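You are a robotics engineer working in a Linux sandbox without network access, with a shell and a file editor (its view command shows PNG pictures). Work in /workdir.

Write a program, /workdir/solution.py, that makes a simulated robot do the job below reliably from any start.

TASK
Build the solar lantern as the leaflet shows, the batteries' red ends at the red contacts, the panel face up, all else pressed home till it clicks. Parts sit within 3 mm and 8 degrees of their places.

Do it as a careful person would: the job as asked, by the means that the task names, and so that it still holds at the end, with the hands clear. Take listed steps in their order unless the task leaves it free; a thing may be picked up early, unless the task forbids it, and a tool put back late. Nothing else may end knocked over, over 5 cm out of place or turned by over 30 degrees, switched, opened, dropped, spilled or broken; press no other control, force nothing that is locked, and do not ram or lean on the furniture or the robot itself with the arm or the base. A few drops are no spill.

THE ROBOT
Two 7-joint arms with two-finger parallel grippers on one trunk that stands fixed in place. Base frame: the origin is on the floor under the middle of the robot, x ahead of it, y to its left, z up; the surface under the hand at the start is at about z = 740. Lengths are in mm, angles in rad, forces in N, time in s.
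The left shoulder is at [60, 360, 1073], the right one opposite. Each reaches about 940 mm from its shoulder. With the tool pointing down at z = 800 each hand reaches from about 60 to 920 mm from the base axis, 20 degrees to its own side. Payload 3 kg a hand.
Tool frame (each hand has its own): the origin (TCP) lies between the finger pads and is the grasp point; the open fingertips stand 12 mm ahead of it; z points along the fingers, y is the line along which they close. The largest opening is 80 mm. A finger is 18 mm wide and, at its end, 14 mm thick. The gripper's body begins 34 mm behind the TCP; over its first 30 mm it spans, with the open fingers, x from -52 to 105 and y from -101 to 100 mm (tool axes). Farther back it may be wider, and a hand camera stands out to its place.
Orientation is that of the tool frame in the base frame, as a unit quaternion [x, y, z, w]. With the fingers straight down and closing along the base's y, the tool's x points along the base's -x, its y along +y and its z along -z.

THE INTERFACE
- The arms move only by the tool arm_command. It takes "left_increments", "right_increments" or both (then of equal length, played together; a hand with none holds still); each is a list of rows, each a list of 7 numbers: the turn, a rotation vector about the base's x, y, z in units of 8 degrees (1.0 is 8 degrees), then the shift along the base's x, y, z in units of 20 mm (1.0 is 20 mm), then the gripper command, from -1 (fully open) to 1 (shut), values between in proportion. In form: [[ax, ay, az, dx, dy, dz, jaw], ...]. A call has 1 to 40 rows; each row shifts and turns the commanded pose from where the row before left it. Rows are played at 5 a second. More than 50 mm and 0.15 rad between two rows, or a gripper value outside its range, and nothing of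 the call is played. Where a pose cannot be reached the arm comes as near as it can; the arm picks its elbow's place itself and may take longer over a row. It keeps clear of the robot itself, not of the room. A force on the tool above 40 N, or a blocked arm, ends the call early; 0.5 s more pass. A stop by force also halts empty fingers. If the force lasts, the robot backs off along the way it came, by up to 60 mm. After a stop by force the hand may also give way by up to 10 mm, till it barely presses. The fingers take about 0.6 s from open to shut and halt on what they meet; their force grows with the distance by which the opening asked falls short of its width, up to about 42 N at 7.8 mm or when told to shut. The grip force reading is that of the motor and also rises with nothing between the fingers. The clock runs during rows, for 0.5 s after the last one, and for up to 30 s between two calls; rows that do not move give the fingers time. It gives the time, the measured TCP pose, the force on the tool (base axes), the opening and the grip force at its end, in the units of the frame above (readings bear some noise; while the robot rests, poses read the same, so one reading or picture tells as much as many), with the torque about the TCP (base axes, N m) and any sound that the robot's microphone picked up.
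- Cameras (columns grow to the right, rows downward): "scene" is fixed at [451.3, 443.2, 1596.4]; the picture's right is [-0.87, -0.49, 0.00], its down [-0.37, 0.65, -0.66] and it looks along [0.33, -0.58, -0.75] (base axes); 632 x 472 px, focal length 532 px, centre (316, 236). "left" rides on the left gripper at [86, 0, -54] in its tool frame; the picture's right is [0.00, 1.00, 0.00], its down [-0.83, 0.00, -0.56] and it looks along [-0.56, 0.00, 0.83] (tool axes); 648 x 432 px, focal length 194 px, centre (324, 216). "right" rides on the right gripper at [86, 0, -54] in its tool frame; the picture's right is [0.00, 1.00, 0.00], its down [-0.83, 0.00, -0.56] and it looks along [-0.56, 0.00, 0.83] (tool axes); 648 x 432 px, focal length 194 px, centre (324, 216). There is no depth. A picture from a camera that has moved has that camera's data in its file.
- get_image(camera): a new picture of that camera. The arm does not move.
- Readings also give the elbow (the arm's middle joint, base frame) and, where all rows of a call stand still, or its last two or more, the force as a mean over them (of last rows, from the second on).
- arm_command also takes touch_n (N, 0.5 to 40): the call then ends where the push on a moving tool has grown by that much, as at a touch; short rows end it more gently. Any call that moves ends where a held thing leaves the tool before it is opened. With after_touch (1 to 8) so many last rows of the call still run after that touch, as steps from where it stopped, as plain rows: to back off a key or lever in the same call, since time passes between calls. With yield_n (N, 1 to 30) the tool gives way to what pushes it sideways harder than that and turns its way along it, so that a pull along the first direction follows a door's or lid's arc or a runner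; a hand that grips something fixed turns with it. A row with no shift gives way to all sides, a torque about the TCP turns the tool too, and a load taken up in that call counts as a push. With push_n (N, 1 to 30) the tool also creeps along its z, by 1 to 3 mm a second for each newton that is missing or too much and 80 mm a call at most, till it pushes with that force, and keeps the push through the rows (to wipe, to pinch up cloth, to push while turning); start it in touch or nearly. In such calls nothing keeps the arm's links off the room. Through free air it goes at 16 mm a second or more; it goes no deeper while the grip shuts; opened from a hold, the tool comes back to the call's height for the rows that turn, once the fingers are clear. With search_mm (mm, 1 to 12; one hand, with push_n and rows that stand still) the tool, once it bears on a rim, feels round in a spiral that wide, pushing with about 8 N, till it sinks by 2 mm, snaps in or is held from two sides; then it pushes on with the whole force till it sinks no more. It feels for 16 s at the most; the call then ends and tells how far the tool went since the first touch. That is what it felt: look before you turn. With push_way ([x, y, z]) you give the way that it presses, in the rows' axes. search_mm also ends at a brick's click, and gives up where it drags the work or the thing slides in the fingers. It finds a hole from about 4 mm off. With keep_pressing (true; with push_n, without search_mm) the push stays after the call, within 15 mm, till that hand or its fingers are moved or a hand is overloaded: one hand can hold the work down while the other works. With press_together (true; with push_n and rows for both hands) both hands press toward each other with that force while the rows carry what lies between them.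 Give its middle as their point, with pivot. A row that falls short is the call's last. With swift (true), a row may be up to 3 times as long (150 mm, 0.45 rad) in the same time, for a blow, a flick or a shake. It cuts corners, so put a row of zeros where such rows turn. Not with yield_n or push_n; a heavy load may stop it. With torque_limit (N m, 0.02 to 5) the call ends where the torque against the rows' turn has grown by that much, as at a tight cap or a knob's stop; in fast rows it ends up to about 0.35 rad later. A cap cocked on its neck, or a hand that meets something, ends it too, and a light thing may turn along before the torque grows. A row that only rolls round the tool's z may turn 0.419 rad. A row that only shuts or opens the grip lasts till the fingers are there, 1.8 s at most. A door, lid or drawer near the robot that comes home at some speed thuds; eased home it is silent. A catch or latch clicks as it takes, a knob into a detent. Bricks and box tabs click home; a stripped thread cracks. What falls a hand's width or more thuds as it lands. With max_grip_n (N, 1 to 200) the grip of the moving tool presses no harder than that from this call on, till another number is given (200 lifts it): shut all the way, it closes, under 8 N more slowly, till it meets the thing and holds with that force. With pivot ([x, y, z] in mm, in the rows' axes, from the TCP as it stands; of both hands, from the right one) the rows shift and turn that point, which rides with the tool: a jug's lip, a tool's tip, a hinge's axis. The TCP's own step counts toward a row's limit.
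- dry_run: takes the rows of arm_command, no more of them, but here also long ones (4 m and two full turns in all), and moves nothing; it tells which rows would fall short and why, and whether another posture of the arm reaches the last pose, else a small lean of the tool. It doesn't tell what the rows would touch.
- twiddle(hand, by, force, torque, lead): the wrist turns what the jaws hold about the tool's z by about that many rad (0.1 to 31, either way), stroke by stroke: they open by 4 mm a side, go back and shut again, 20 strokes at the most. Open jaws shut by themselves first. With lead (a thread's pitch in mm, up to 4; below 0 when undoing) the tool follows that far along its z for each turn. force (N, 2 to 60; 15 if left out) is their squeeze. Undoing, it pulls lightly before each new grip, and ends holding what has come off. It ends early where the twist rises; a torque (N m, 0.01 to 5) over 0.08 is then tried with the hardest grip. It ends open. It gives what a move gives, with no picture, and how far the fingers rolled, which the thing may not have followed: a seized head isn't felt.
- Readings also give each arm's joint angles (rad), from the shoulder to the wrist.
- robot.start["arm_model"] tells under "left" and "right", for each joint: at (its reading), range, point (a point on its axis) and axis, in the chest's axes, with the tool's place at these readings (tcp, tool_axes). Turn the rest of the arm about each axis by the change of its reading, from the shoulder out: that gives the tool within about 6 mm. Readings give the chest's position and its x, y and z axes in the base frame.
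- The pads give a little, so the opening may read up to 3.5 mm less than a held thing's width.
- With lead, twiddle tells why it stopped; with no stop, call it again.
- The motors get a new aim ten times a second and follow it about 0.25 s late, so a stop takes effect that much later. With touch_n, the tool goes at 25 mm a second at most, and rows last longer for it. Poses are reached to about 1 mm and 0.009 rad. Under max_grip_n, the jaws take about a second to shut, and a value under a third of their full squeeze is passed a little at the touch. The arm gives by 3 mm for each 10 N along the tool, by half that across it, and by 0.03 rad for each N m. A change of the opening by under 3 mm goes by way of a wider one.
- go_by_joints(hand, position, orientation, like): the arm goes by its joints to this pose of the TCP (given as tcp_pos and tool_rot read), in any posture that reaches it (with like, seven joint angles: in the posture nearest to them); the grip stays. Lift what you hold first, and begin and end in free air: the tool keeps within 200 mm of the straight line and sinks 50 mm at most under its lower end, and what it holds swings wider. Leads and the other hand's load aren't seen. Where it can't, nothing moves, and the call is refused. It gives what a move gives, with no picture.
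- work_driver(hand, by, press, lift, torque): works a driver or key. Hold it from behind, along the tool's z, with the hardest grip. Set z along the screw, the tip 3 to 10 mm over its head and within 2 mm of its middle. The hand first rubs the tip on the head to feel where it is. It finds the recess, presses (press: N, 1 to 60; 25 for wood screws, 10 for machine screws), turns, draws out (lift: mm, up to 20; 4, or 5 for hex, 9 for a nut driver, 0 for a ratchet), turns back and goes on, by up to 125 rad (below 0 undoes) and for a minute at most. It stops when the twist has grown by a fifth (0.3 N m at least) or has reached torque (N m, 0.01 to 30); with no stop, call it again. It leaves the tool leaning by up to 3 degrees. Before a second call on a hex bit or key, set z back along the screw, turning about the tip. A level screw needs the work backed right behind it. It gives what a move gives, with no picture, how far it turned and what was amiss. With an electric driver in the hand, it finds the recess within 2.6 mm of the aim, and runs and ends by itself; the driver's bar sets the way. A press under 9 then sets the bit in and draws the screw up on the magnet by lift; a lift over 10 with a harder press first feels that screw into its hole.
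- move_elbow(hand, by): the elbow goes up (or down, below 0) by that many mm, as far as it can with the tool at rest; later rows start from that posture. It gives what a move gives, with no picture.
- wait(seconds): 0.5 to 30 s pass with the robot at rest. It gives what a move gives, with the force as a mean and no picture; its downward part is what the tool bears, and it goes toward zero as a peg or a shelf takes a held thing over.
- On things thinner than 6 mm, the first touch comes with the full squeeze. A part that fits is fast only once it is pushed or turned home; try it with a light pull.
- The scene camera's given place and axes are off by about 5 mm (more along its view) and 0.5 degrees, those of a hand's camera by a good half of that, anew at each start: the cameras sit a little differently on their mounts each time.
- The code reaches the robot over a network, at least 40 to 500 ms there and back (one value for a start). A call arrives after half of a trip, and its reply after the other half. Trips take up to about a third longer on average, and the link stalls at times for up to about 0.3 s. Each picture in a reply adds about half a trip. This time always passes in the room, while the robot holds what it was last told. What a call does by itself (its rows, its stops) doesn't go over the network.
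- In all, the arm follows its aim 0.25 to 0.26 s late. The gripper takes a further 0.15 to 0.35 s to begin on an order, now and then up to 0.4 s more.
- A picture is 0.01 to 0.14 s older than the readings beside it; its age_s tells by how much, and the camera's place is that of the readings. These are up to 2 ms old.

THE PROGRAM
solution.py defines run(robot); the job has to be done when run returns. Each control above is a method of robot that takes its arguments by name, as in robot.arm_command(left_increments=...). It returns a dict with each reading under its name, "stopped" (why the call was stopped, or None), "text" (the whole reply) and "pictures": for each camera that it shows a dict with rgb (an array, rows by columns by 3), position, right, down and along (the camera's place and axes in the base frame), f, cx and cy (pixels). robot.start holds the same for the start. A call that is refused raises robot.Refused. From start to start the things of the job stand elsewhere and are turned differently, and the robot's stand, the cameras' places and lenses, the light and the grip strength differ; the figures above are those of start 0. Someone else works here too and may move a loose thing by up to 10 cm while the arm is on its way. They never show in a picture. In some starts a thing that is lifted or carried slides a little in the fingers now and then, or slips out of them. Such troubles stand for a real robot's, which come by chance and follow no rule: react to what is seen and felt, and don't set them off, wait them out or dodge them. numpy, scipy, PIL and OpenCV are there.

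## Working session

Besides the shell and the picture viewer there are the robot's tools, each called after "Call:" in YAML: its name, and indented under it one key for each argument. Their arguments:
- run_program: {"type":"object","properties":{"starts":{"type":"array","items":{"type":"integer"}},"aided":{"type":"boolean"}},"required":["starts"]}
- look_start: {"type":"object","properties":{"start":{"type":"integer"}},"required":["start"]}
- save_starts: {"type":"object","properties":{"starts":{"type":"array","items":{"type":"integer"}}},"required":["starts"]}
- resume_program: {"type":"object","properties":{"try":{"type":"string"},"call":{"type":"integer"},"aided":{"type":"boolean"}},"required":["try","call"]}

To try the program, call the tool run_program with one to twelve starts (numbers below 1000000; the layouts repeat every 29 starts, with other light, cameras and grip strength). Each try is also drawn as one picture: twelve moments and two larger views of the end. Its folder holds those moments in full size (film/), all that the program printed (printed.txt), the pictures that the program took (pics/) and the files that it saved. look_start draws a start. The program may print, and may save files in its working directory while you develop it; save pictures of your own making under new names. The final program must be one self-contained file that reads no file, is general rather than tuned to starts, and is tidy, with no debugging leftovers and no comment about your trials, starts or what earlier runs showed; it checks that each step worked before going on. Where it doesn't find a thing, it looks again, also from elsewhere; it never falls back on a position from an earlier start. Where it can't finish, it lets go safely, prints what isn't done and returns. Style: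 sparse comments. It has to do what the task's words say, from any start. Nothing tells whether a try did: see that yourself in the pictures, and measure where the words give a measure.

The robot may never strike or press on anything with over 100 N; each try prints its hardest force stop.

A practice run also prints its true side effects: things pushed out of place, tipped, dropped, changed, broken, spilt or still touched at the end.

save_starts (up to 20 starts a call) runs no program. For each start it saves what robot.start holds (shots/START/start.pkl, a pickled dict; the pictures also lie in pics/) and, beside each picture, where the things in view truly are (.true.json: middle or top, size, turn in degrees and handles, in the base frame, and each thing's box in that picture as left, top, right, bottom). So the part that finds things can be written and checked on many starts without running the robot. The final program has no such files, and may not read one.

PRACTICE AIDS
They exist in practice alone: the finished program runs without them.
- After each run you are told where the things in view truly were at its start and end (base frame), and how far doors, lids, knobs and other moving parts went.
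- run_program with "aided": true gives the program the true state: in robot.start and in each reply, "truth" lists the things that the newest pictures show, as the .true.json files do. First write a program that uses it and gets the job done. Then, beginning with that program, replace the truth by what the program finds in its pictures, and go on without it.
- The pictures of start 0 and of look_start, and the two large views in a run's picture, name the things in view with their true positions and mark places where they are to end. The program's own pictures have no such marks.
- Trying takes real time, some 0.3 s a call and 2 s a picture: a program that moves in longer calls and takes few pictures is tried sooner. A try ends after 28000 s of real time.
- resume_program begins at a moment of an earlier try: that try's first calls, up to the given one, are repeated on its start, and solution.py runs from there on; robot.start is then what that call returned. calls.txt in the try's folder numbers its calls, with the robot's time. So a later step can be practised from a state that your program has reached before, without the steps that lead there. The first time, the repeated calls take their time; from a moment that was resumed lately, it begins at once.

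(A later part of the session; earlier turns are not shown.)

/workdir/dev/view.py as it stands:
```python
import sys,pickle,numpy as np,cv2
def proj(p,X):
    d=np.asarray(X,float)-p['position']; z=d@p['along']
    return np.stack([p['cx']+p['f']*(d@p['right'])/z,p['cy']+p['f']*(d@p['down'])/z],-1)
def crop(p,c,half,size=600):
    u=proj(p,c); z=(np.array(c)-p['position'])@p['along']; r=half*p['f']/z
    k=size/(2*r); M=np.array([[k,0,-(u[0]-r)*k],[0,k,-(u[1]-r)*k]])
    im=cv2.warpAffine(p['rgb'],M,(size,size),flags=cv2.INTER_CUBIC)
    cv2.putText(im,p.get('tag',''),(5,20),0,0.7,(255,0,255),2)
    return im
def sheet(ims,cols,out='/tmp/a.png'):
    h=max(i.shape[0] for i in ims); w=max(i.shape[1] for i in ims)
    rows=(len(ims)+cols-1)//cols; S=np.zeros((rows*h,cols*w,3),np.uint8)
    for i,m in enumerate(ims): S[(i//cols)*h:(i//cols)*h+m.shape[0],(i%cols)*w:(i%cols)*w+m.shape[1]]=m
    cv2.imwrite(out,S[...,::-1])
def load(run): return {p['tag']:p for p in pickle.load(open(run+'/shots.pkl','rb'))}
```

View /tmp/a.png

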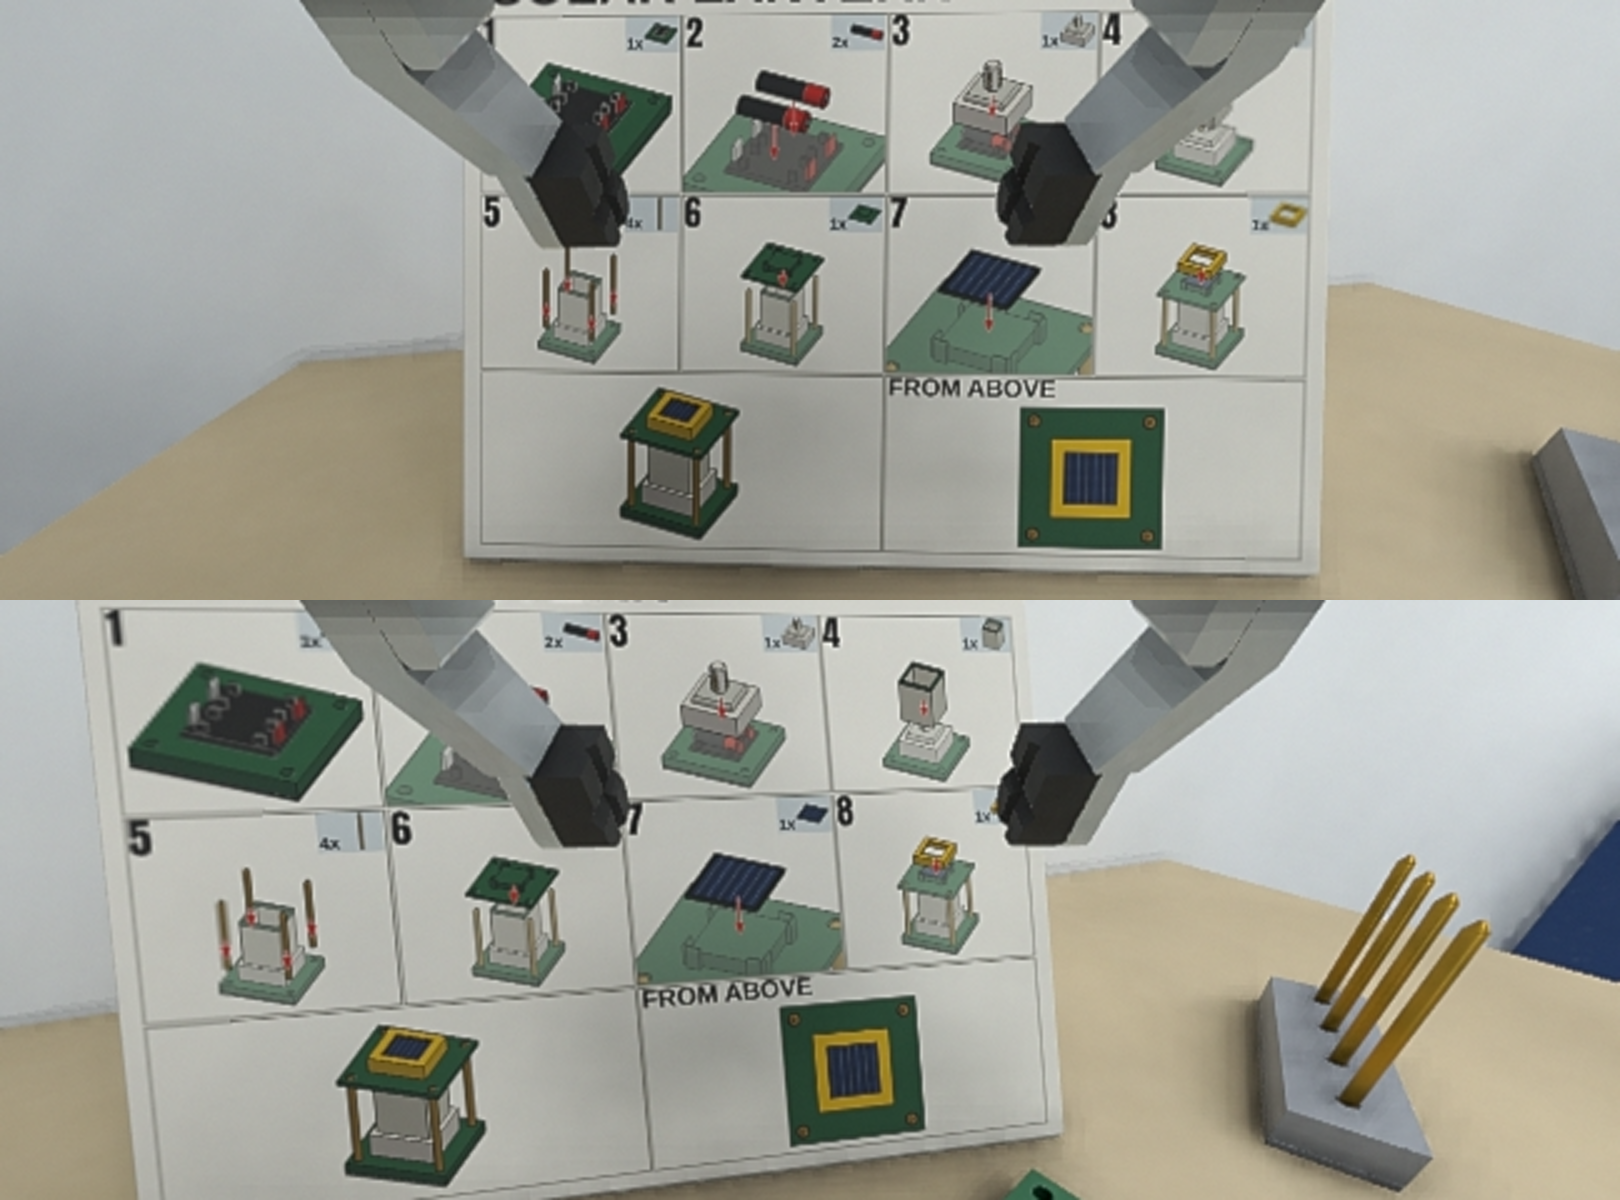

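```bash
cd /workdir; cat > dev/meas.py <<'E'
# parametric edge fitting, for measuring the parts
import sys; sys.path.insert(0,'/workdir/dev')
import numpy as np, cv2
from scipy.spatial.transform import Rotation as Rot
from scipy.optimize import least_squares
from scipy.ndimage import map_coordinates
from view import *
np.set_printoptions(suppress=True,precision=2,linewidth=200)
def cam(p,d):
    R=np.stack([p['right'],p['down'],p['along']],1); U,_,V=np.linalg.svd(R); R=U@V
    return p['position']+R@d[:3], R@Rot.from_rotvec(d[3:6]/100).as_matrix()
def pr(p,d,X):
    c,R=cam(p,d); q=(X-c)@R; n=q[:,:2]/q[:,2:]
    f=p['f']; 
    if len(d)>6:
        n=n*(1+d[7]/100*(n**2).sum(1,keepdims=True)); f=f*(1+d[6]/100)
    return n*f+[p['cx']-.5,p['cy']-.5]
def seg(a,b,n=10):
    a=np.array(a,float);b=np.array(b,float); t=np.linspace(.08,.92,n)[:,None]
    return np.c_[a+t*(b-a),np.tile((b-a)/np.linalg.norm(b-a),(n,1))]
def rect(hx,hy,z,cx=0,cy=0,n=12):
    c=[[cx+sx*hx,cy+sy*hy,z] for sx,sy in[(1,1),(-1,1),(-1,-1),(1,-1)]]
    return np.vstack([seg(c[i],c[(i+1)%4],n) for i in range(4)])
def ups(hx,hy,z0,z1,cx=0,cy=0,n=5):
    return np.vstack([seg([cx+sx*hx,cy+sy*hy,z0],[cx+sx*hx,cy+sy*hy,z1],n) for sx in(1,-1) for sy in(1,-1)])
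def circ(x,y,z,r,n=12):
    a=np.arange(n)*2*np.pi/n
    return np.c_[x+r*np.cos(a),y+r*np.sin(a),z+0*a,-np.sin(a),np.cos(a),0*a]
def hidden(P,c,boxes):
    h=np.zeros(len(P),bool); d=c-P
    for lo,hi in boxes:
        lo=np.array(lo)+.3; hi=np.array(hi)-.3
        with np.errstate(all='ignore'): a=(lo-P)/d; b=(hi-P)/d
        t0=np.minimum(a,b).max(1); t1=np.maximum(a,b).min(1)
        h|=(t0<t1)&(t1>0)&(t0<1)
    return h
def search(img,u,nrm,r):
    s=np.arange(-r-1,r+1.01,.25); t=np.c_[-nrm[:,1],nrm[:,0]]
    prof=0
    for k in(-.7,0,.7):
        q=u[:,None]+s[None,:,None]*nrm[:,None]+k*t[:,None]
        prof=prof+cv2.remap(img,q[...,0].astype(np.float32),q[...,1].astype(np.float32),cv2.INTER_CUBIC)/3
    g=np.linalg.norm(prof[:,4:]-prof[:,:-4],axis=2); s=s[2:-2]
    sc=g*np.exp(-.5*(s/r)**2); pk=np.zeros_like(g,bool); pk[:,1:-1]=(g[:,1:-1]>=g[:,2:])&(g[:,1:-1]>g[:,:-2])
    i=np.clip((sc*pk).argmax(1),1,len(s)-2); k=np.arange(len(u))
    a,b,c=g[k,i-1],g[k,i],g[k,i+1]
    return s[i]+.25*np.clip(.5*(a-c)/(a-2*b+c-1e-9),-1,1),b*pk[k,i]
def fit(views,model,par,free,d,freecam=False,radii=(6,4,3,2,1.5,1.5),thr=8):
    par=dict(par); d=np.array(d,float)
    imgs=[cv2.GaussianBlur(p['rgb'].astype(np.float32),(0,0),.6) for p in views]
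    def world(par):
        E,B=model(par); R=Rot.from_euler('z',par['yaw'],degrees=True).as_matrix(); o=np.array([par['x'],par['y'],par['z']])
        return E[:,:3]@R.T+o,E[:,3:]@R.T,E,B,R,o
    for r in radii:
        P,T,E,B,R,o=world(par); obs=[]
        for p,img in zip(views,imgs):
            c,_=cam(p,d); vis=~hidden(E[:,:3],R.T@(c-o),B)
            u=pr(p,d,P); t=pr(p,d,P+T*.1)-u; t/=np.linalg.norm(t,axis=1,keepdims=True); n=np.c_[t[:,1],-t[:,0]]
            vis&=(u[:,0]>5)&(u[:,0]<642)&(u[:,1]>5)&(u[:,1]<360)
            s,g=search(img,u,n,r); vis&=g>thr
            obs.append((vis,(u+s[:,None]*n)[vis],n[vis]))
        def res(x):
            q=dict(par); q.update(zip(free,x)); dd=x[len(free):] if freecam else d
            P=world(q)[0]
            return np.concatenate([((pr(p,dd,P[v])-m)*n).sum(1) for p,(v,m,n) in zip(views,obs)]+([dd*.02] if freecam else []))
        x0=[par[k] for k in free]+(list(d) if freecam else [])
        sol=least_squares(res,x0,loss='cauchy',f_scale=r/5)
        par.update(zip(free,sol.x))
        if freecam: d=sol.x[len(free):]
    e=res(sol.x); sd=np.sqrt(np.diag(np.linalg.pinv(sol.jac.T@sol.jac)))*.3
    print('med',np.median(abs(e)).round(3),'n',len(e),{k:f'{par[k]:.2f}±{s:.2f}' for k,s in zip(free,sd)},d,sd[len(free):])
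    return par,d
def overlay(p,d,model,par,half,size=600,zc=15):
    E,B=model(par); R=Rot.from_euler('z',par['yaw'],degrees=True).as_matrix(); o=np.array([par['x'],par['y'],par['z']])
    c,_=cam(p,d); vis=~hidden(E[:,:3],R.T@(c-o),B); U=pr(p,d,E[vis,:3]@R.T+o)
    cc=o+[0,0,zc]; u=pr(p,d,cc[None])[0]; r=half*p['f']/((cc-c)@p['along']); k=size/2/r
    im=cv2.warpAffine(p['rgb'],np.array([[k,0,-(u[0]-r)*k],[0,k,-(u[1]-r)*k]]),(size,size),flags=cv2.INTER_CUBIC)
    for q in (U-u+r)*k: cv2.circle(im,(int(q[0]*16),int(q[1]*16)),20,(255,0,255),-1,cv2.LINE_AA,4)
    return im
def rectify(p,d,par,z,half,size=600,gain=1):
    R=Rot.from_euler('z',par['yaw'],degrees=True).as_matrix(); o=np.array([par['x'],par['y'],par['z']])
    g=(np.arange(size)+.5)/size*2*half-half; X,Y=np.meshgrid(g,-g)
    u=pr(p,d,np.c_[X.ravel(),Y.ravel(),X.ravel()*0+z]@R.T+o).reshape(size,size,2).astype(np.float32)
    im=cv2.remap(p['rgb'],u[...,0],u[...,1],cv2.INTER_CUBIC)
    return np.clip(255*(im/255.)**(1/gain),0,255).astype(np.uint8)
def tri(obs):
    A=0;b=0
    for p,d,u in obs:
        c,R=cam(p,d); v=R@np.r_[(np.array(u)-[p['cx']-.5,p['cy']-.5])/p['f'],1]; v/=np.linalg.norm(v); M=np.eye(3)-np.outer(v,v); A=A+M; b=b+M@c
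    return np.linalg.solve(A,b)
E
cat > /tmp/m1.py <<'E'
import sys; sys.path.insert(0,'dev')
from meas import *
S=load('runs/003_start0')
def foot(q):
    E=[rect(q['h'],q['h'],q['t'],n=20)]+[circ(sx*q['a'],sy*q['a'],q['t'],q['r']) for sx in(1,-1) for sy in(1,-1)]
    if q.get('more'): E+=[rect(q['h'],q['h'],0),rect(q['px'],q['py'],q['t']),rect(q['px'],q['py'],q['pt'])]
    return np.vstack(E),[([-q['h'],-q['h'],0],[q['h'],q['h'],q['t']]),([-q['px'],-q['py'],0],[q['px'],q['py'],q['pt']])]
V=[S[f'foot{k}'] for k in range(7)]
q=dict(x=786,y=-81,z=740,yaw=-69,h=52,t=14,a=42,r=4.5,px=29,py=29,pt=17)
q,d=fit(V,foot,q,['x','y','yaw','t','a','r'],np.zeros(6),True,radii=(8,6,4,3,2,1.5,1.5))
q,d=fit(V,foot,q,['x','y','yaw','t','a','r','h'],d,True,radii=(2,1.5))
q2,d2=fit(V,foot,q,['x','y','yaw','t','a','r','h'],np.r_[d,0,0],True,radii=(2,1.5))
q['more']=1
q,d=fit(V,foot,q,['px','py','pt'],d,False,radii=(3,2,1.5))
sheet([overlay(V[k],d,foot,q,65) for k in (1,3,4)]+[rectify(V[k],d,q,q['pt'],36,gain=2) for k in (1,2,6)],3)
E
python3 /tmp/m1.py
```

```text
med 0.396 n 733 {'x': '787.72±0.05', 'y': '-81.39±0.04', 'yaw': '-71.29±0.21', 't': '24.50±0.19', 'a': '47.65±0.06', 'r': '4.44±0.06'} [ 7.88  9.66 -8.82  1.71 -2.03  2.35] [0.39 0.19 0.19 0.08 0.25 0.29]
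med 0.412 n 741 {'x': '787.71±0.05', 'y': '-81.43±0.05', 'yaw': '-71.30±0.22', 't': '24.61±0.21', 'a': '47.48±0.12', 'r': '4.40±0.05', 'h': '51.78±0.12'} [ 7.87  9.97 -8.42  1.84 -2.05  2.42] [0.39 0.22 0.32 0.09 0.25 0.31]
med 0.417 n 757 {'x': '787.61±0.05', 'y': '-81.40±0.05', 'yaw': '-70.57±0.18', 't': '25.05±0.17', 'a': '47.66±0.12', 'r': '4.35±0.05', 'h': '51.89±0.14'} [ 6.28 10.25 -5.21  2.28 -1.01  1.37 -2.96 -1.93] [0.31 0.2  0.54 0.09 0.2  0.25 0.33 1.  ]
med 0.507 n 955 {'px': '29.85±0.06', 'py': '27.74±0.05', 'pt': '17.00±0.00'} [ 7.87  9.97 -8.42  1.84 -2.05  2.42] []
```

View /tmp/a.png

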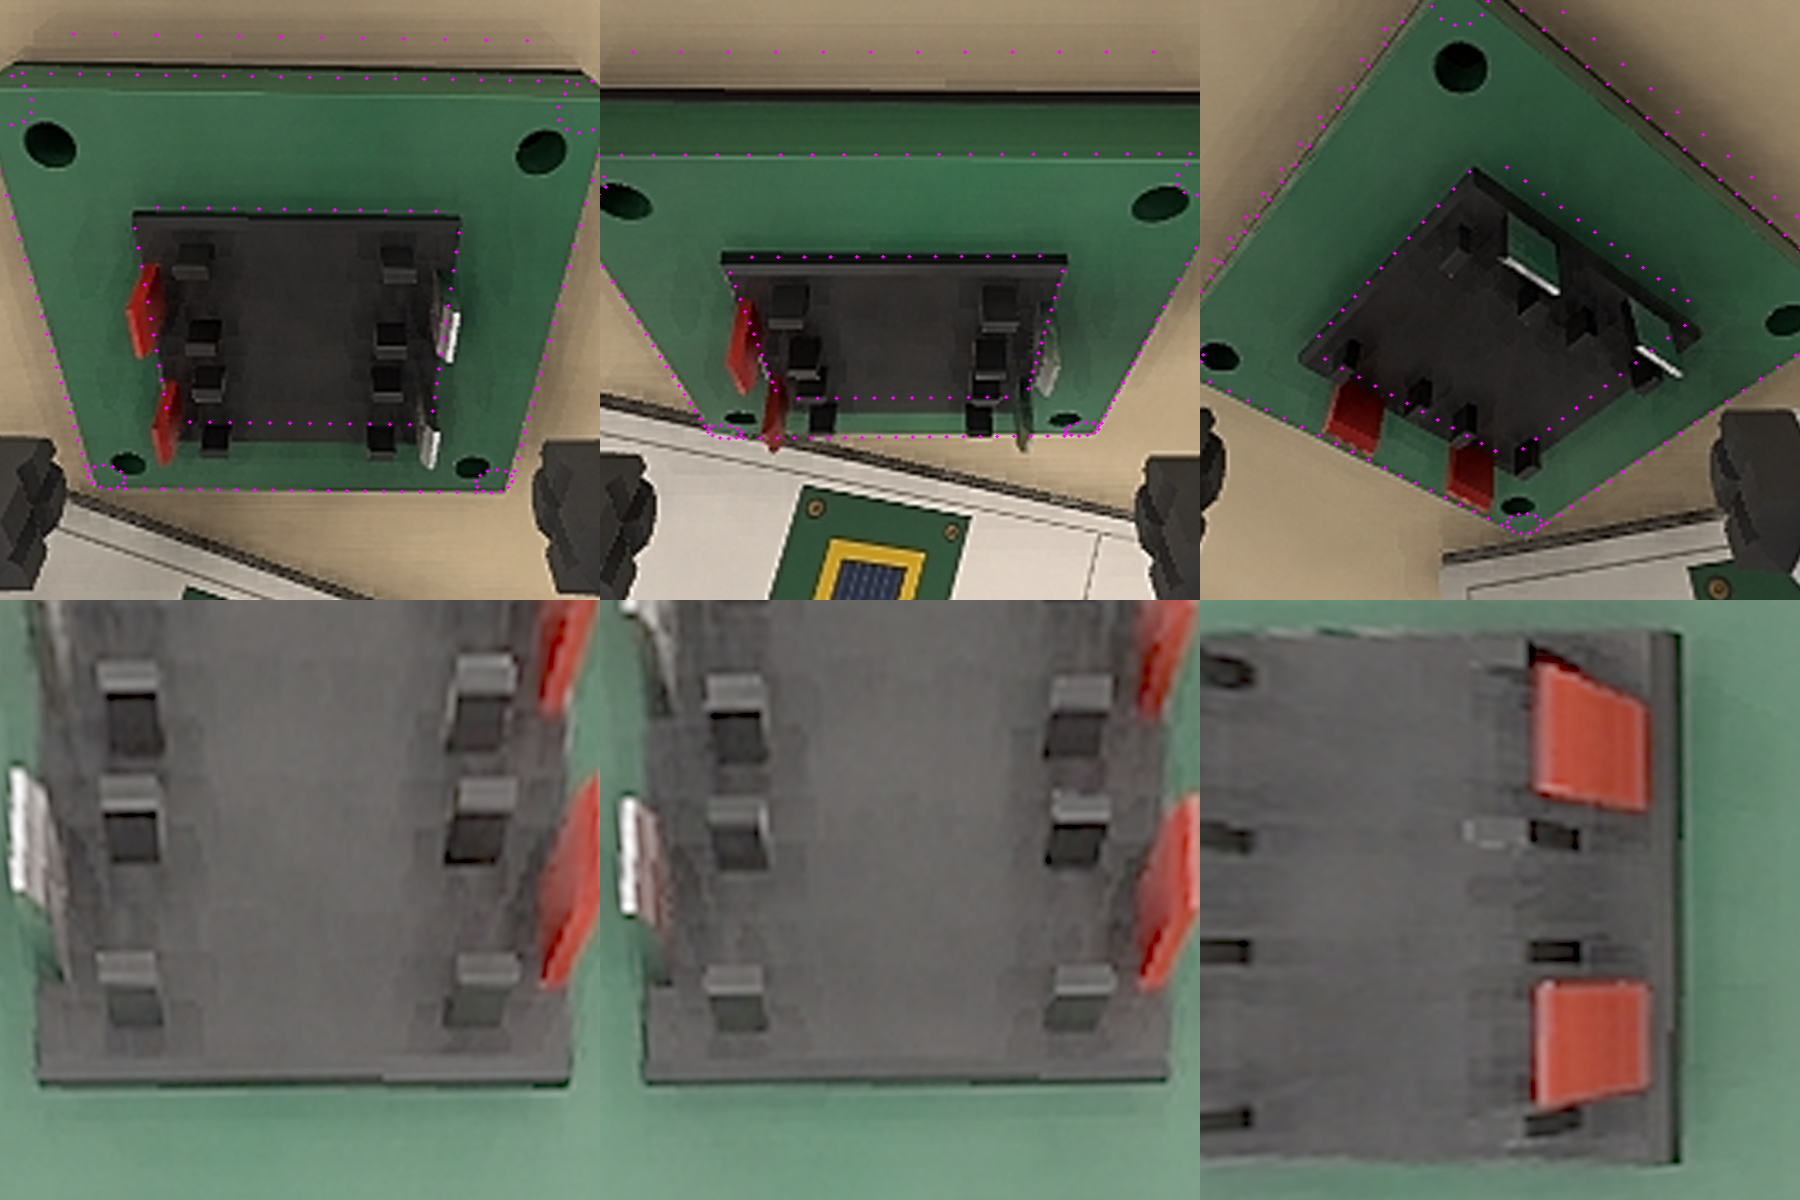

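```bash
cd /workdir; sed -i 's/\[dd\*.02\]/[dd*PW[:len(dd)]]/; s/^def cam(p,d):/PW=np.array([.3,.3,.3,1.5,1.5,1.5,.1,.1])\ndef cam(p,d):/' dev/meas.py
cat > /tmp/m1.py <<'E'
import sys; sys.path.insert(0,'dev')
from meas import *
S=load('runs/003_start0')
def foot(q):
    E=[rect(q['h'],q['h'],q['t'],n=20)]+[circ(sx*q['a'],sy*q['a'],q['t'],q['r']) for sx in(1,-1) for sy in(1,-1)]
    E+=[rect(q['h'],q['h'],0),rect(q['px'],q['py'],q['t']),rect(q['px'],q['py'],q['pt'])]
    return np.vstack(E),[([-q['h'],-q['h'],0],[q['h'],q['h'],q['t']]),([-q['px'],-q['py'],0],[q['px'],q['py'],q['pt']])]
V=[S[f'foot{k}'] for k in range(7)]
q=dict(x=786,y=-81,z=740,yaw=-69,h=52,t=16,a=42,r=4.5,px=29,py=29,pt=19)
d=np.zeros(6)
sheet([overlay(V[k],d,foot,q,75,500) for k in (0,1,3,4,5,6)],3)
E
python3 /tmp/m1.py
```

```text
(no output)
```

View /tmp/a.png

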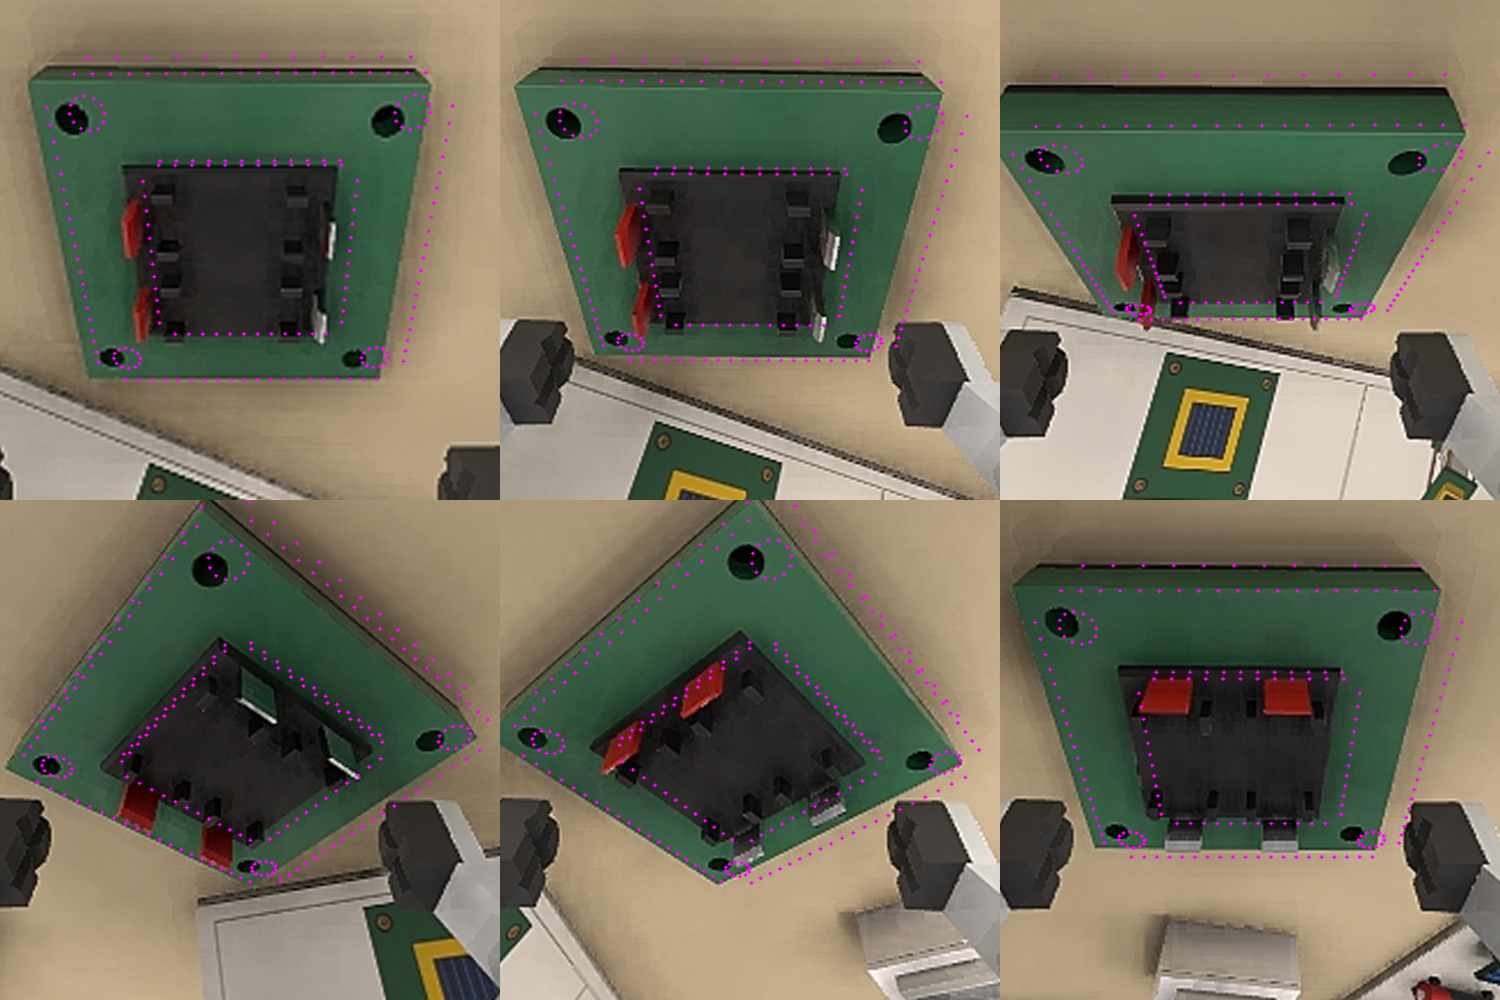

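```bash
cd /workdir; cat >> /tmp/m1.py <<'E'
d=np.array([5.5,0,0,0,0,0])
q,d=fit(V,foot,q,['x','y','yaw'],d,True,radii=(5,4,3,2))
q,d=fit(V,foot,q,['x','y','yaw','t','a','r','h','px','py','pt'],d,True,radii=(3,2,1.5,1.5))
q2,d2=fit(V,foot,q,['x','y','yaw','t','a','r','h','px','py','pt'],np.r_[d,0,0],True,radii=(2,1.5))
q2,d2=fit(V,foot,q,['x','y','z','yaw','t','a','r','h','px','py','pt'],d,True,radii=(2,1.5))
sheet([overlay(V[k],d,foot,q,65) for k in (1,3,4)]+[rectify(V[k],d,q,q['pt'],36,gain=2) for k in (1,2,6)],3)
pickle.dump((q,d),open('/tmp/foot.pkl','wb'))
E
python3 /tmp/m1.py
```

```text
med 0.38 n 1439 {'x': '787.21±0.03', 'y': '-81.75±0.02', 'yaw': '-69.26±0.09'} [ 4.81  0.66 -4.42  0.39 -0.04 -0.66] [0.16 0.07 0.04 0.04 0.1  0.13]
med 0.206 n 1433 {'x': '787.31±0.02', 'y': '-81.81±0.02', 'yaw': '-69.18±0.09', 't': '15.71±0.09', 'a': '42.04±0.05', 'r': '4.16±0.02', 'h': '51.84±0.07', 'px': '29.59±0.06', 'py': '29.61±0.05', 'pt': '18.51±0.09'} [ 4.52  0.19 -3.81  0.18  0.07 -0.73] [0.16 0.1  0.17 0.05 0.1  0.13]
med 0.202 n 1435 {'x': '787.30±0.02', 'y': '-81.81±0.02', 'yaw': '-69.17±0.09', 't': '15.74±0.09', 'a': '42.02±0.06', 'r': '4.16±0.02', 'h': '51.81±0.07', 'px': '29.59±0.06', 'py': '29.61±0.06', 'pt': '18.52±0.10'} [ 4.5   0.26 -3.35  0.22  0.09 -0.75 -0.26 -0.3 ] [0.16 0.11 0.31 0.05 0.1  0.12 0.18 0.49]
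med 0.202 n 1434 {'x': '787.33±0.02', 'y': '-81.81±0.02', 'z': '741.16±0.14', 'yaw': '-69.21±0.09', 't': '15.14±0.09', 'a': '41.91±0.06', 'r': '4.15±0.02', 'h': '51.72±0.07', 'px': '29.49±0.06', 'py': '29.52±0.05', 'pt': '17.93±0.10'} [ 4.54  0.75 -3.9   0.26  0.04 -0.69] [0.16 0.13 0.17 0.05 0.1  0.12]
```

View /tmp/a.png

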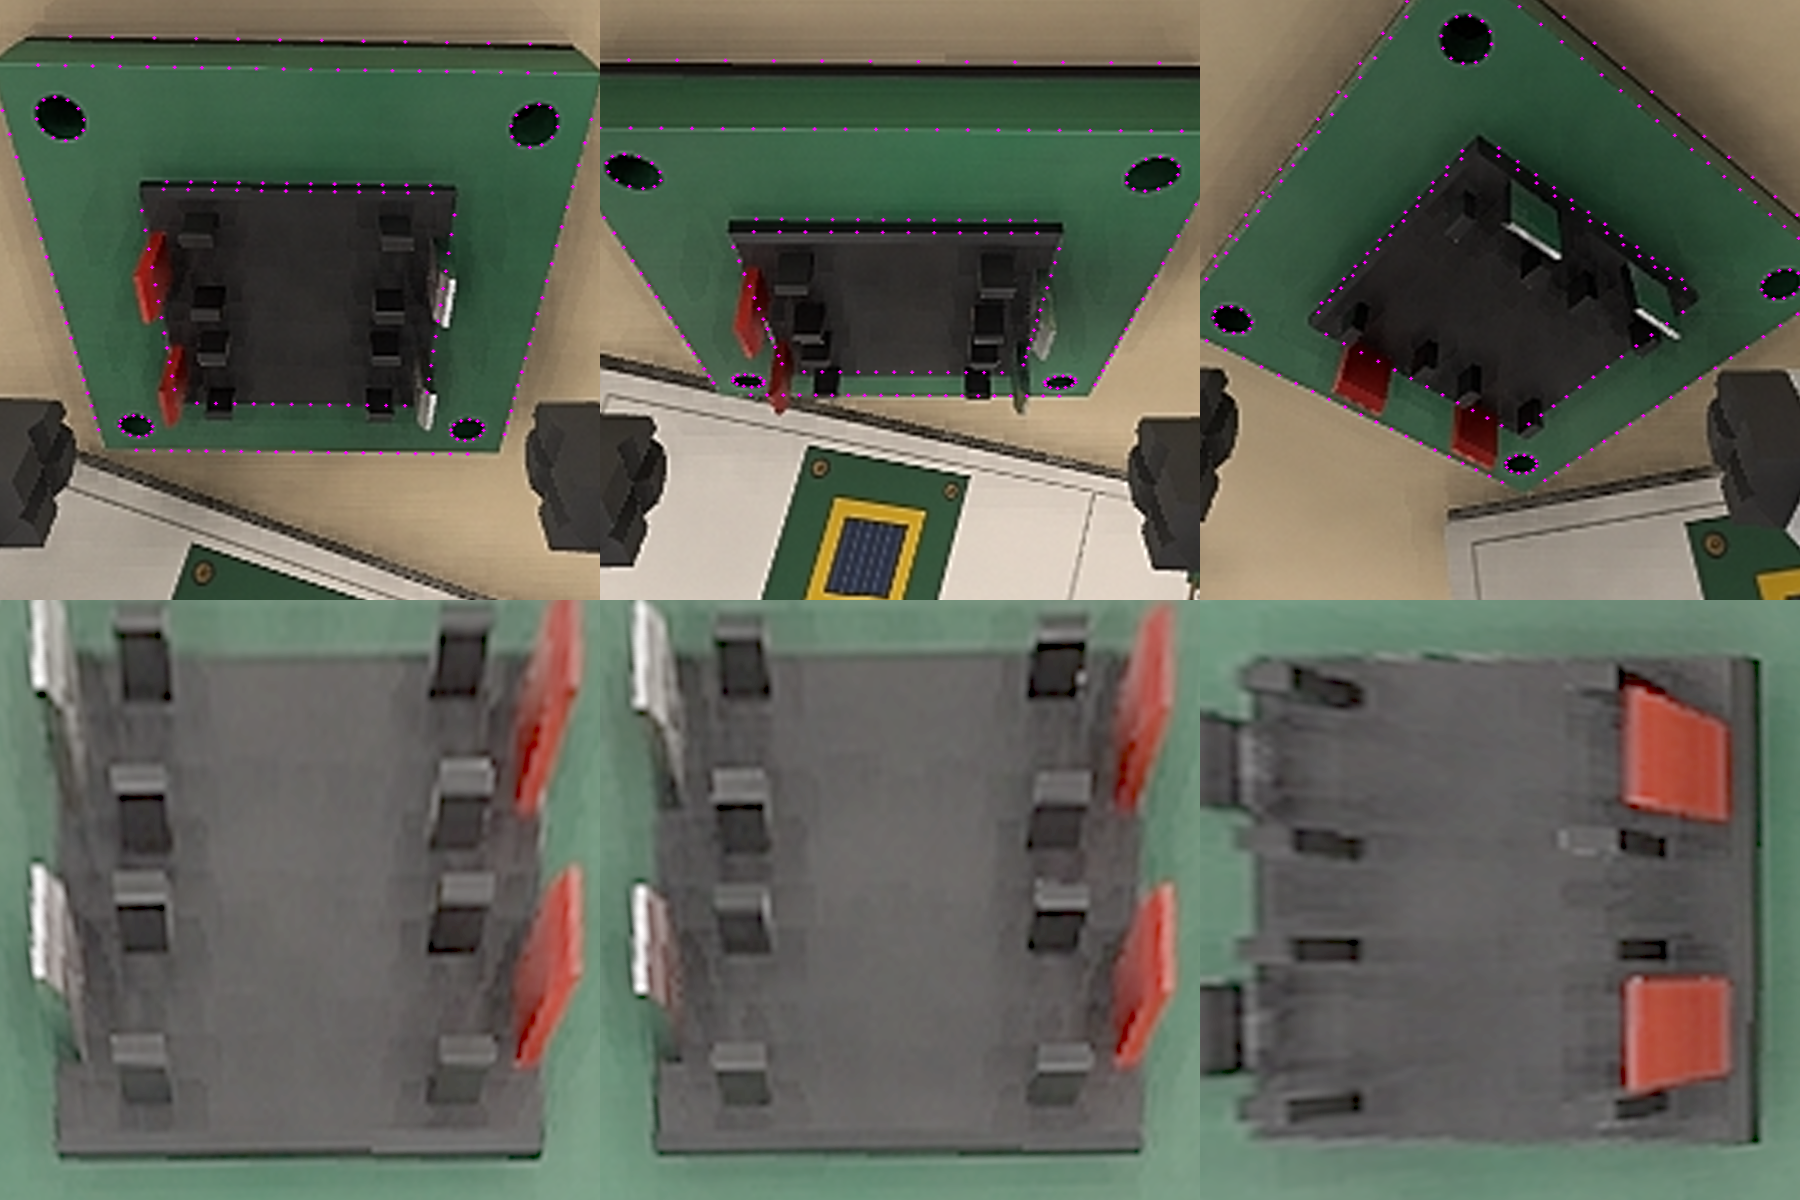

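```bash
cd /workdir; cat > /tmp/c.py <<'E'
import sys; sys.path.insert(0,'dev')
from meas import *
np.set_printoptions(precision=3)
S=load('runs/003_start0')
def fk(m,q):
    R=np.eye(3); t=np.zeros(3)
    for a,p,q0,qq in zip(m['axis'],m['point'],m['at'],q):
        r=Rot.from_rotvec(np.array(a)/np.linalg.norm(a)*(qq-q0)).as_matrix(); t=t+R@(p-r@p); R=R@r
    return R@m['tcp']+t+[0,0,1073],R@np.array(m['tool_axes']).T
M=pickle.load(open('shots/0/start.pkl','rb'))['arm_model']
for k,p in S.items():
    h=p['cam']; s=p['state']; Rt=Rot.from_quat(s[h+'_tool_rot']).as_matrix()
    a,Ra=fk(M[h],s[h+'_joint angles'])
    print(k,Rt.T@(p['position']-s[h+'_tcp_pos']),Rt.T@p['along'],Rt.T@p['right'],a-s[h+'_tcp_pos'],np.degrees(Rot.from_matrix(Ra@Rt.T).as_rotvec()))
E
python3 /tmp/c.py
```

```text
foot0 [ 84.747  -1.088 -54.599] [-0.563 -0.001  0.827] [-0.001  1.     0.001] [ 1.162 -1.216  0.95 ] [-0.044 -0.052 -0.223]
foot1 [ 84.879  -0.985 -54.3  ] [-0.563 -0.     0.826] [-0.  1.  0.] [-0.293  0.251 -0.838] [-0.047  0.087 -0.032]
foot2 [ 85.571  -1.202 -55.254] [-0.563 -0.001  0.826] [-0.     1.     0.001] [-0.68   0.47  -0.228] [ 0.017 -0.026  0.057]
foot3 [ 84.951  -1.139 -54.137] [-0.562  0.002  0.827] [ 0.001  1.    -0.001] [ 0.633 -0.459  0.571] [-0.037 -0.055  0.056]
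foot4 [ 84.419  -0.132 -54.424] [-0.564  0.003  0.826] [ 0.002  1.    -0.002] [-0.215 -0.476 -0.689] [ 0.042 -0.006 -0.05 ]
foot5 [ 85.946  -1.761 -54.685] [-0.563 -0.     0.826] [0.001 1.    0.001] [-0.127  0.199 -0.017] [0.034 0.052 0.048]
foot6 [ 87.361  -1.095 -54.343] [-0.563 -0.001  0.827] [-0.001  1.     0.   ] [-0.944  0.412 -1.064] [-0.026  0.181  0.021]
roof0 [ 84.831  -0.361 -54.592] [-0.563 -0.001  0.826] [0.    1.    0.001] [ 0.031  1.075 -0.121] [-0.051 -0.046  0.036]
roof1 [ 85.075  -0.486 -54.996] [-0.565  0.     0.825] [-0.     1.    -0.001] [-0.289 -0.008 -0.056] [-0.006 -0.078 -0.042]
roof2 [ 84.697  -0.394 -54.206] [-0.562 -0.001  0.827] [0.001 1.    0.001] [-0.091 -0.32   0.332] [-0.119 -0.006  0.027]
frame0 [ 84.486  -0.006 -54.234] [-0.565  0.002  0.825] [ 0.002  1.    -0.   ] [ 0.185 -0.171 -0.321] [-0.031 -0.075  0.078]
frame1 [ 84.863   0.017 -55.219] [-0.563  0.     0.826] [ 0.001  1.    -0.   ] [ 0.194  0.508 -0.198] [-0.003 -0.005  0.019]
frame2 [ 84.622   0.23  -53.723] [-0.564  0.001  0.826] [ 0.     1.    -0.001] [-0.205  0.302 -0.585] [-0.035 -0.036  0.041]
posts [ 85.457  -0.685 -53.203] [-0.565 -0.002  0.825] [-0.003  1.     0.001] [ 0.321 -0.125 -0.268] [-0.025  0.013 -0.08 ]
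rest0 [ 85.816   0.577 -53.547] [-0.563  0.     0.826] [0.001 1.    0.001] [ 0.409 -0.149  0.386] [ 0.005 -0.029 -0.031]
rest1 [ 86.25   -0.079 -53.653] [-0.563  0.002  0.827] [-0.     1.    -0.002] [-0.501 -0.573 -0.149] [ 0.106  0.076 -0.107]
rest2 [ 86.346   0.583 -53.319] [-0.563  0.     0.826] [0.001 1.    0.   ] [-0.144  0.753 -0.011] [0.068 0.045 0.067]
rest3 [ 86.171   0.021 -53.444] [-0.563  0.003  0.826] [ 0.002  1.    -0.002] [-0.172 -0.312  0.355] [-0.035 -0.073 -0.071]
lamp0 [ 85.916   0.192 -53.857] [-0.565  0.     0.825] [-0.001  1.    -0.001] [-0.188 -0.869  0.049] [-0.023 -0.046 -0.101]
lamp1 [ 86.095   0.401 -53.735] [-0.562  0.001  0.827] [ 0.001  1.    -0.   ] [-0.037 -0.443  0.423] [-0.105 -0.015  0.023]
lamp2 [ 85.537   0.1   -52.552] [-0.564  0.001  0.826] [ 0.001  1.    -0.001] [0.321 0.048 0.544] [ 0.036 -0.16  -0.027]
shade0 [ 86.1    -0.029 -53.3  ] [-0.563  0.002  0.827] [ 0.001  1.    -0.002] [-0.106 -0.052 -0.397] [0.021 0.058 0.066]
shade1 [ 86.191   0.059 -53.645] [-0.563  0.001  0.826] [ 0.001  1.    -0.   ] [-0.223 -0.947 -0.078] [-0.036 -0.036 -0.054]
shade2 [ 86.505   0.175 -53.231] [-0.564  0.002  0.826] [ 0.001  1.    -0.001] [-0.224  0.383  0.345] [ 0.036 -0.096  0.086]
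leaf0 [ 86.098   0.155 -53.916] [-0.563  0.001  0.827] [-0.001  1.    -0.002] [0.216 0.629 0.148] [0.094 0.018 0.053]
leaf1 [ 86.332   0.494 -53.59 ] [-0.562 -0.     0.827] [-0.  1. -0.] [ 0.367  0.485 -0.272] [ 0.046  0.027 -0.021]
```

```bash
cd /workdir; cat >> dev/meas.py <<'E'
MOUNT=np.array([[0,1,0],[-.8264,0,-.5631],[-.5631,0,.8264]]).T
def rebase(p,mode='B'):
    p=dict(p); h=p['cam']; s=p['state']; Rc=np.stack([p['right'],p['down'],p['along']],1)
    Rt=Rot.from_quat(s[h+'_tool_rot']).as_matrix() if mode=='C' else Rc@MOUNT.T
    if mode=='A': return p
    p['position']=s[h+'_tcp_pos']+Rt@[86,0,-54]; p['right'],p['down'],p['along']=(Rt@MOUNT).T
    return p
def foot(q):
    E=[rect(q['h'],q['h'],q['t'],n=20)]+[circ(sx*q['a'],sy*q['a'],q['t'],q['r']) for sx in(1,-1) for sy in(1,-1)]
    E+=[rect(q['h'],q['h'],0),rect(q['px'],q['py'],q['t']),rect(q['px'],q['py'],q['pt'])]
    return np.vstack(E),[([-q['h'],-q['h'],0],[q['h'],q['h'],q['t']]),([-q['px'],-q['py'],0],[q['px'],q['py'],q['pt']])]
E
cat > /tmp/m1.py <<'E'
import sys; sys.path.insert(0,'dev')
from meas import *
S=load('runs/003_start0')
q0,d0=pickle.load(open('/tmp/foot.pkl','rb'))
for mode in 'ABC':
    V=[rebase(S[f'foot{k}'],mode) for k in range(7)]
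    q,d=fit(V,foot,q0,['x','y','yaw'],d0,True,radii=(4,3,2,1.5))
    q,d=fit(V,foot,q,['x','y','yaw','t','a','r','h','px','py','pt'],d,True,radii=(2,1.5,1.5))
    if mode=='B': pickle.dump((q,d),open('/tmp/footB.pkl','wb'))
    for v in V: fit([v],foot,q,['x','y','z','yaw'],d,False,radii=(2,1.5))
E
python3 /tmp/m1.py | sed 's/\[.*//'
```

```text
med 0.205 n 1432 {'x': '787.31±0.02', 'y': '-81.81±0.02', 'yaw': '-69.18±0.09'} 
med 0.203 n 1432 {'x': '787.31±0.02', 'y': '-81.82±0.02', 'yaw': '-69.18±0.09', 't': '15.71±0.09', 'a': '42.03±0.05', 'r': '4.16±0.02', 'h': '51.83±0.07', 'px': '29.58±0.06', 'py': '29.61±0.05', 'pt': '18.52±0.09'} 
med 0.143 n 200 {'x': '787.29±0.06', 'y': '-81.78±0.04', 'z': '739.97±0.10', 'yaw': '-69.19±0.05'} 
med 0.165 n 196 {'x': '787.22±0.05', 'y': '-81.82±0.03', 'z': '739.77±0.06', 'yaw': '-69.17±0.04'} 
med 0.153 n 199 {'x': '787.24±0.05', 'y': '-81.73±0.04', 'z': '740.13±0.06', 'yaw': '-69.19±0.05'} 
med 0.231 n 196 {'x': '787.39±0.08', 'y': '-81.78±0.05', 'z': '740.14±0.05', 'yaw': '-69.15±0.06'} 
med 0.142 n 215 {'x': '787.31±0.05', 'y': '-81.92±0.04', 'z': '739.97±0.06', 'yaw': '-69.17±0.05'} 
med 0.175 n 223 {'x': '787.35±0.04', 'y': '-81.82±0.05', 'z': '740.13±0.06', 'yaw': '-69.19±0.05'} 
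med 0.192 n 197 {'x': '787.35±0.04', 'y': '-81.82±0.05', 'z': '739.83±0.06', 'yaw': '-69.17±0.05'} 
med 0.213 n 1429 {'x': '785.75±0.02', 'y': '-81.21±0.02', 'yaw': '-69.80±0.10'} 
med 0.213 n 1425 {'x': '785.75±0.02', 'y': '-81.21±0.02', 'yaw': '-69.81±0.10', 't': '15.51±0.13', 'a': '42.02±0.06', 'r': '4.16±0.02', 'h': '51.80±0.07', 'px': '29.55±0.05', 'py': '29.62±0.05', 'pt': '18.34±0.13'} 
med 0.134 n 200 {'x': '785.69±0.06', 'y': '-81.12±0.04', 'z': '740.00±0.10', 'yaw': '-69.81±0.06'} 
med 0.159 n 196 {'x': '785.66±0.05', 'y': '-81.27±0.03', 'z': '739.99±0.05', 'yaw': '-69.80±0.04'} 
med 0.154 n 199 {'x': '786.17±0.05', 'y': '-80.93±0.03', 'z': '739.55±0.06', 'yaw': '-69.79±0.05'} 
med 0.26 n 197 {'x': '785.94±0.08', 'y': '-81.14±0.05', 'z': '740.19±0.05', 'yaw': '-69.86±0.06'} 
med 0.126 n 209 {'x': '785.68±0.06', 'y': '-81.21±0.04', 'z': '740.07±0.06', 'yaw': '-69.80±0.04'} 
med 0.163 n 223 {'x': '785.65±0.04', 'y': '-81.43±0.05', 'z': '740.00±0.06', 'yaw': '-69.82±0.04'} 
med 0.152 n 197 {'x': '785.84±0.03', 'y': '-81.12±0.05', 'z': '740.05±0.06', 'yaw': '-69.81±0.05'} 
med 0.233 n 1428 {'x': '785.69±0.02', 'y': '-81.21±0.02', 'yaw': '-69.86±0.11'} 
med 0.231 n 1432 {'x': '785.69±0.02', 'y': '-81.20±0.02', 'yaw': '-69.84±0.11', 't': '15.43±0.12', 'a': '42.10±0.06', 'r': '4.18±0.02', 'h': '51.91±0.07', 'px': '29.65±0.05', 'py': '29.68±0.05', 'pt': '18.23±0.13'} 
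med 0.128 n 200 {'x': '785.65±0.06', 'y': '-81.04±0.04', 'z': '739.92±0.10', 'yaw': '-69.80±0.05'} 
med 0.149 n 196 {'x': '785.60±0.04', 'y': '-81.23±0.03', 'z': '740.01±0.05', 'yaw': '-69.83±0.04'} 
med 0.153 n 199 {'x': '786.12±0.05', 'y': '-80.88±0.03', 'z': '739.59±0.06', 'yaw': '-69.83±0.05'} 
med 0.283 n 197 {'x': '785.93±0.08', 'y': '-81.17±0.04', 'z': '740.21±0.05', 'yaw': '-69.97±0.06'} 
med 0.158 n 215 {'x': '785.60±0.06', 'y': '-81.28±0.04', 'z': '740.03±0.07', 'yaw': '-69.88±0.05'} 
med 0.166 n 223 {'x': '785.58±0.04', 'y': '-81.45±0.05', 'z': '740.00±0.06', 'yaw': '-69.89±0.05'} 
med 0.148 n 197 {'x': '785.82±0.03', 'y': '-81.15±0.05', 'z': '740.08±0.06', 'yaw': '-69.79±0.05'} 
```

```bash
cd /workdir; cat > /tmp/m2.py <<'E'
import sys; sys.path.insert(0,'dev')
from meas import *
S=load('runs/003_start0')
q0,d=pickle.load(open('/tmp/foot.pkl','rb'))
def roof(q):
    E=[rect(q['h'],q['h'],q['t'],n=20),rect(q['h'],q['h'],q['b'])]+[circ(sx*q['a'],sy*q['a'],q['t'],q['r']) for sx in(1,-1) for sy in(1,-1)]
    E+=[rect(q['p'],q['p'],q['pt'])]
    return np.vstack(E),[([-q['h'],-q['h'],q['b']],[q['h'],q['h'],q['t']]),([-q['p'],-q['p'],0],[q['p'],q['p'],q['pt']])]
V=[S[f'roof{k}'] for k in range(3)]
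q=dict(x=647.3,y=-276.7,z=740,yaw=-92,h=52,t=12,b=7,a=42,r=5,p=22,pt=23)
q,_=fit(V,roof,q,['x','y','yaw','t'],d,radii=(6,5,4,3))
q,_=fit(V,roof,q,['x','y','yaw','t','b','a','r','h','p','pt'],d,radii=(4,3,2,1.5))
ims=[overlay(V[k],d,roof,q,65,500) for k in (1,2)]+[rectify(V[1],d,q,25,30,500,1.3)]
def frame(q):
    E=[rect(q['h'],q['h'],q['t']),rect(q['h'],q['h'],0),rect(q['i'],q['i'],q['t']),ups(q['h'],q['h'],0,q['t'])]
    return np.vstack(E),[([-q['h'],-q['h'],0],[q['h'],q['h'],q['t']])]
V=[S[f'frame{k}'] for k in range(3)]
q=dict(x=608.3,y=-407.7,z=740,yaw=-105,h=29,t=17,i=19)
q,_=fit(V,frame,q,['x','y','yaw'],d,radii=(4,3))
q,_=fit(V,frame,q,['x','y','yaw','t','h','i'],d,radii=(3,2,1.5))
ims+=[overlay(V[2],d,frame,q,45,500)]
V=[S[f'shade{k}'] for k in range(3)]
def shade(q):
    E=[rect(q['h'],q['h'],q['t']),rect(q['h'],q['h'],q['g']),rect(q['h'],q['h'],0),rect(q['i'],q['i'],q['t']),ups(q['h'],q['h'],0,q['t'],n=10)]
    return np.vstack(E),[([-q['h'],-q['h'],0],[q['h'],q['h'],q['t']])]
q=dict(x=805,y=220,z=740,yaw=-104,h=27,t=72,g=67,i=24)
q,dl=fit(V,shade,q,[],np.zeros(6),True,radii=(6,4,3,2))
q,dl=fit(V,shade,q,['t','h','i','g'],dl,True,radii=(3,2,1.5))
ims+=[overlay(V[1],dl,shade,q,65,500,45)]
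def lamp(q):
    E=[rect(q['h'],q['h'],q['t']),rect(q['h'],q['h'],0),ups(q['h'],q['h'],0,q['t']),rect(q['s'],q['s'],q['st']),rect(q['s'],q['s'],q['t']),circ(0,0,q['bt'],q['br'],24)]
    return np.vstack(E),[([-q['h'],-q['h'],0],[q['h'],q['h'],q['t']]),([-q['s'],-q['s'],0],[q['s'],q['s'],q['st']]),([-8,-8,0],[8,8,66])]
V=[S[f'lamp{k}'] for k in range(3)]
q=dict(x=734,y=83,z=740,yaw=-82,h=33,t=23,s=24,st=31,bt=66,br=8.5)
q,_=fit(V,lamp,q,['x','y','yaw','t','st','bt'],dl,radii=(4,3))
q,_=fit(V,lamp,q,['x','y','yaw','t','h','s','st','bt','br'],dl,radii=(3,2,1.5))
ims+=[overlay(V[1],dl,lamp,q,55,500,35)]
sheet(ims,3)
pickle.dump(dl,open('/tmp/dl.pkl','wb'))
E
python3 /tmp/m2.py
```

```text
med 0.234 n 564 {'x': '647.69±0.02', 'y': '-276.68±0.02', 'yaw': '-92.14±0.03', 't': '12.67±0.03'} [ 4.52  0.19 -3.81  0.18  0.07 -0.73] []
med 0.175 n 560 {'x': '647.67±0.04', 'y': '-276.70±0.02', 'yaw': '-92.15±0.03', 't': '12.67±0.05', 'b': '7.35±0.11', 'a': '42.07±0.04', 'r': '5.00±0.03', 'h': '51.90±0.03', 'p': '21.94±0.04', 'pt': '22.65±0.08'} [ 4.52  0.19 -3.81  0.18  0.07 -0.73] []
med 0.52 n 357 {'x': '608.15±0.04', 'y': '-407.15±0.03', 'yaw': '-104.89±0.08'} [ 4.52  0.19 -3.81  0.18  0.07 -0.73] []
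med 0.218 n 355 {'x': '608.45±0.05', 'y': '-407.27±0.03', 'yaw': '-104.93±0.09', 't': '16.47±0.06', 'h': '28.85±0.03', 'i': '19.56±0.04'} [ 4.52  0.19 -3.81  0.18  0.07 -0.73] []
med 0.241 n 418 {} [ 0.69  1.63 -0.64  0.6  -0.31  0.92] [0.17 0.09 0.06 0.07 0.14 0.1 ]
med 0.187 n 414 {'t': '71.34±0.15', 'h': '26.85±0.05', 'i': '23.88±0.06', 'g': '66.19±0.15'} [ 0.71  1.04  0.47  0.36 -0.33  0.87] [0.18 0.21 0.2  0.11 0.14 0.1 ]
med 0.514 n 384 {'x': '735.29±0.04', 'y': '82.35±0.03', 'yaw': '-82.49±0.08', 't': '25.15±0.08', 'st': '32.32±0.10', 'bt': '65.29±0.11'} [ 0.71  1.04  0.47  0.36 -0.33  0.87] []
med 0.3 n 413 {'x': '734.32±0.08', 'y': '82.42±0.03', 'yaw': '-82.61±0.09', 't': '26.77±0.11', 'h': '32.52±0.04', 's': '23.43±0.04', 'st': '33.04±0.11', 'bt': '66.64±0.10', 'br': '8.88±0.05'} [ 0.71  1.04  0.47  0.36 -0.33  0.87] []
```

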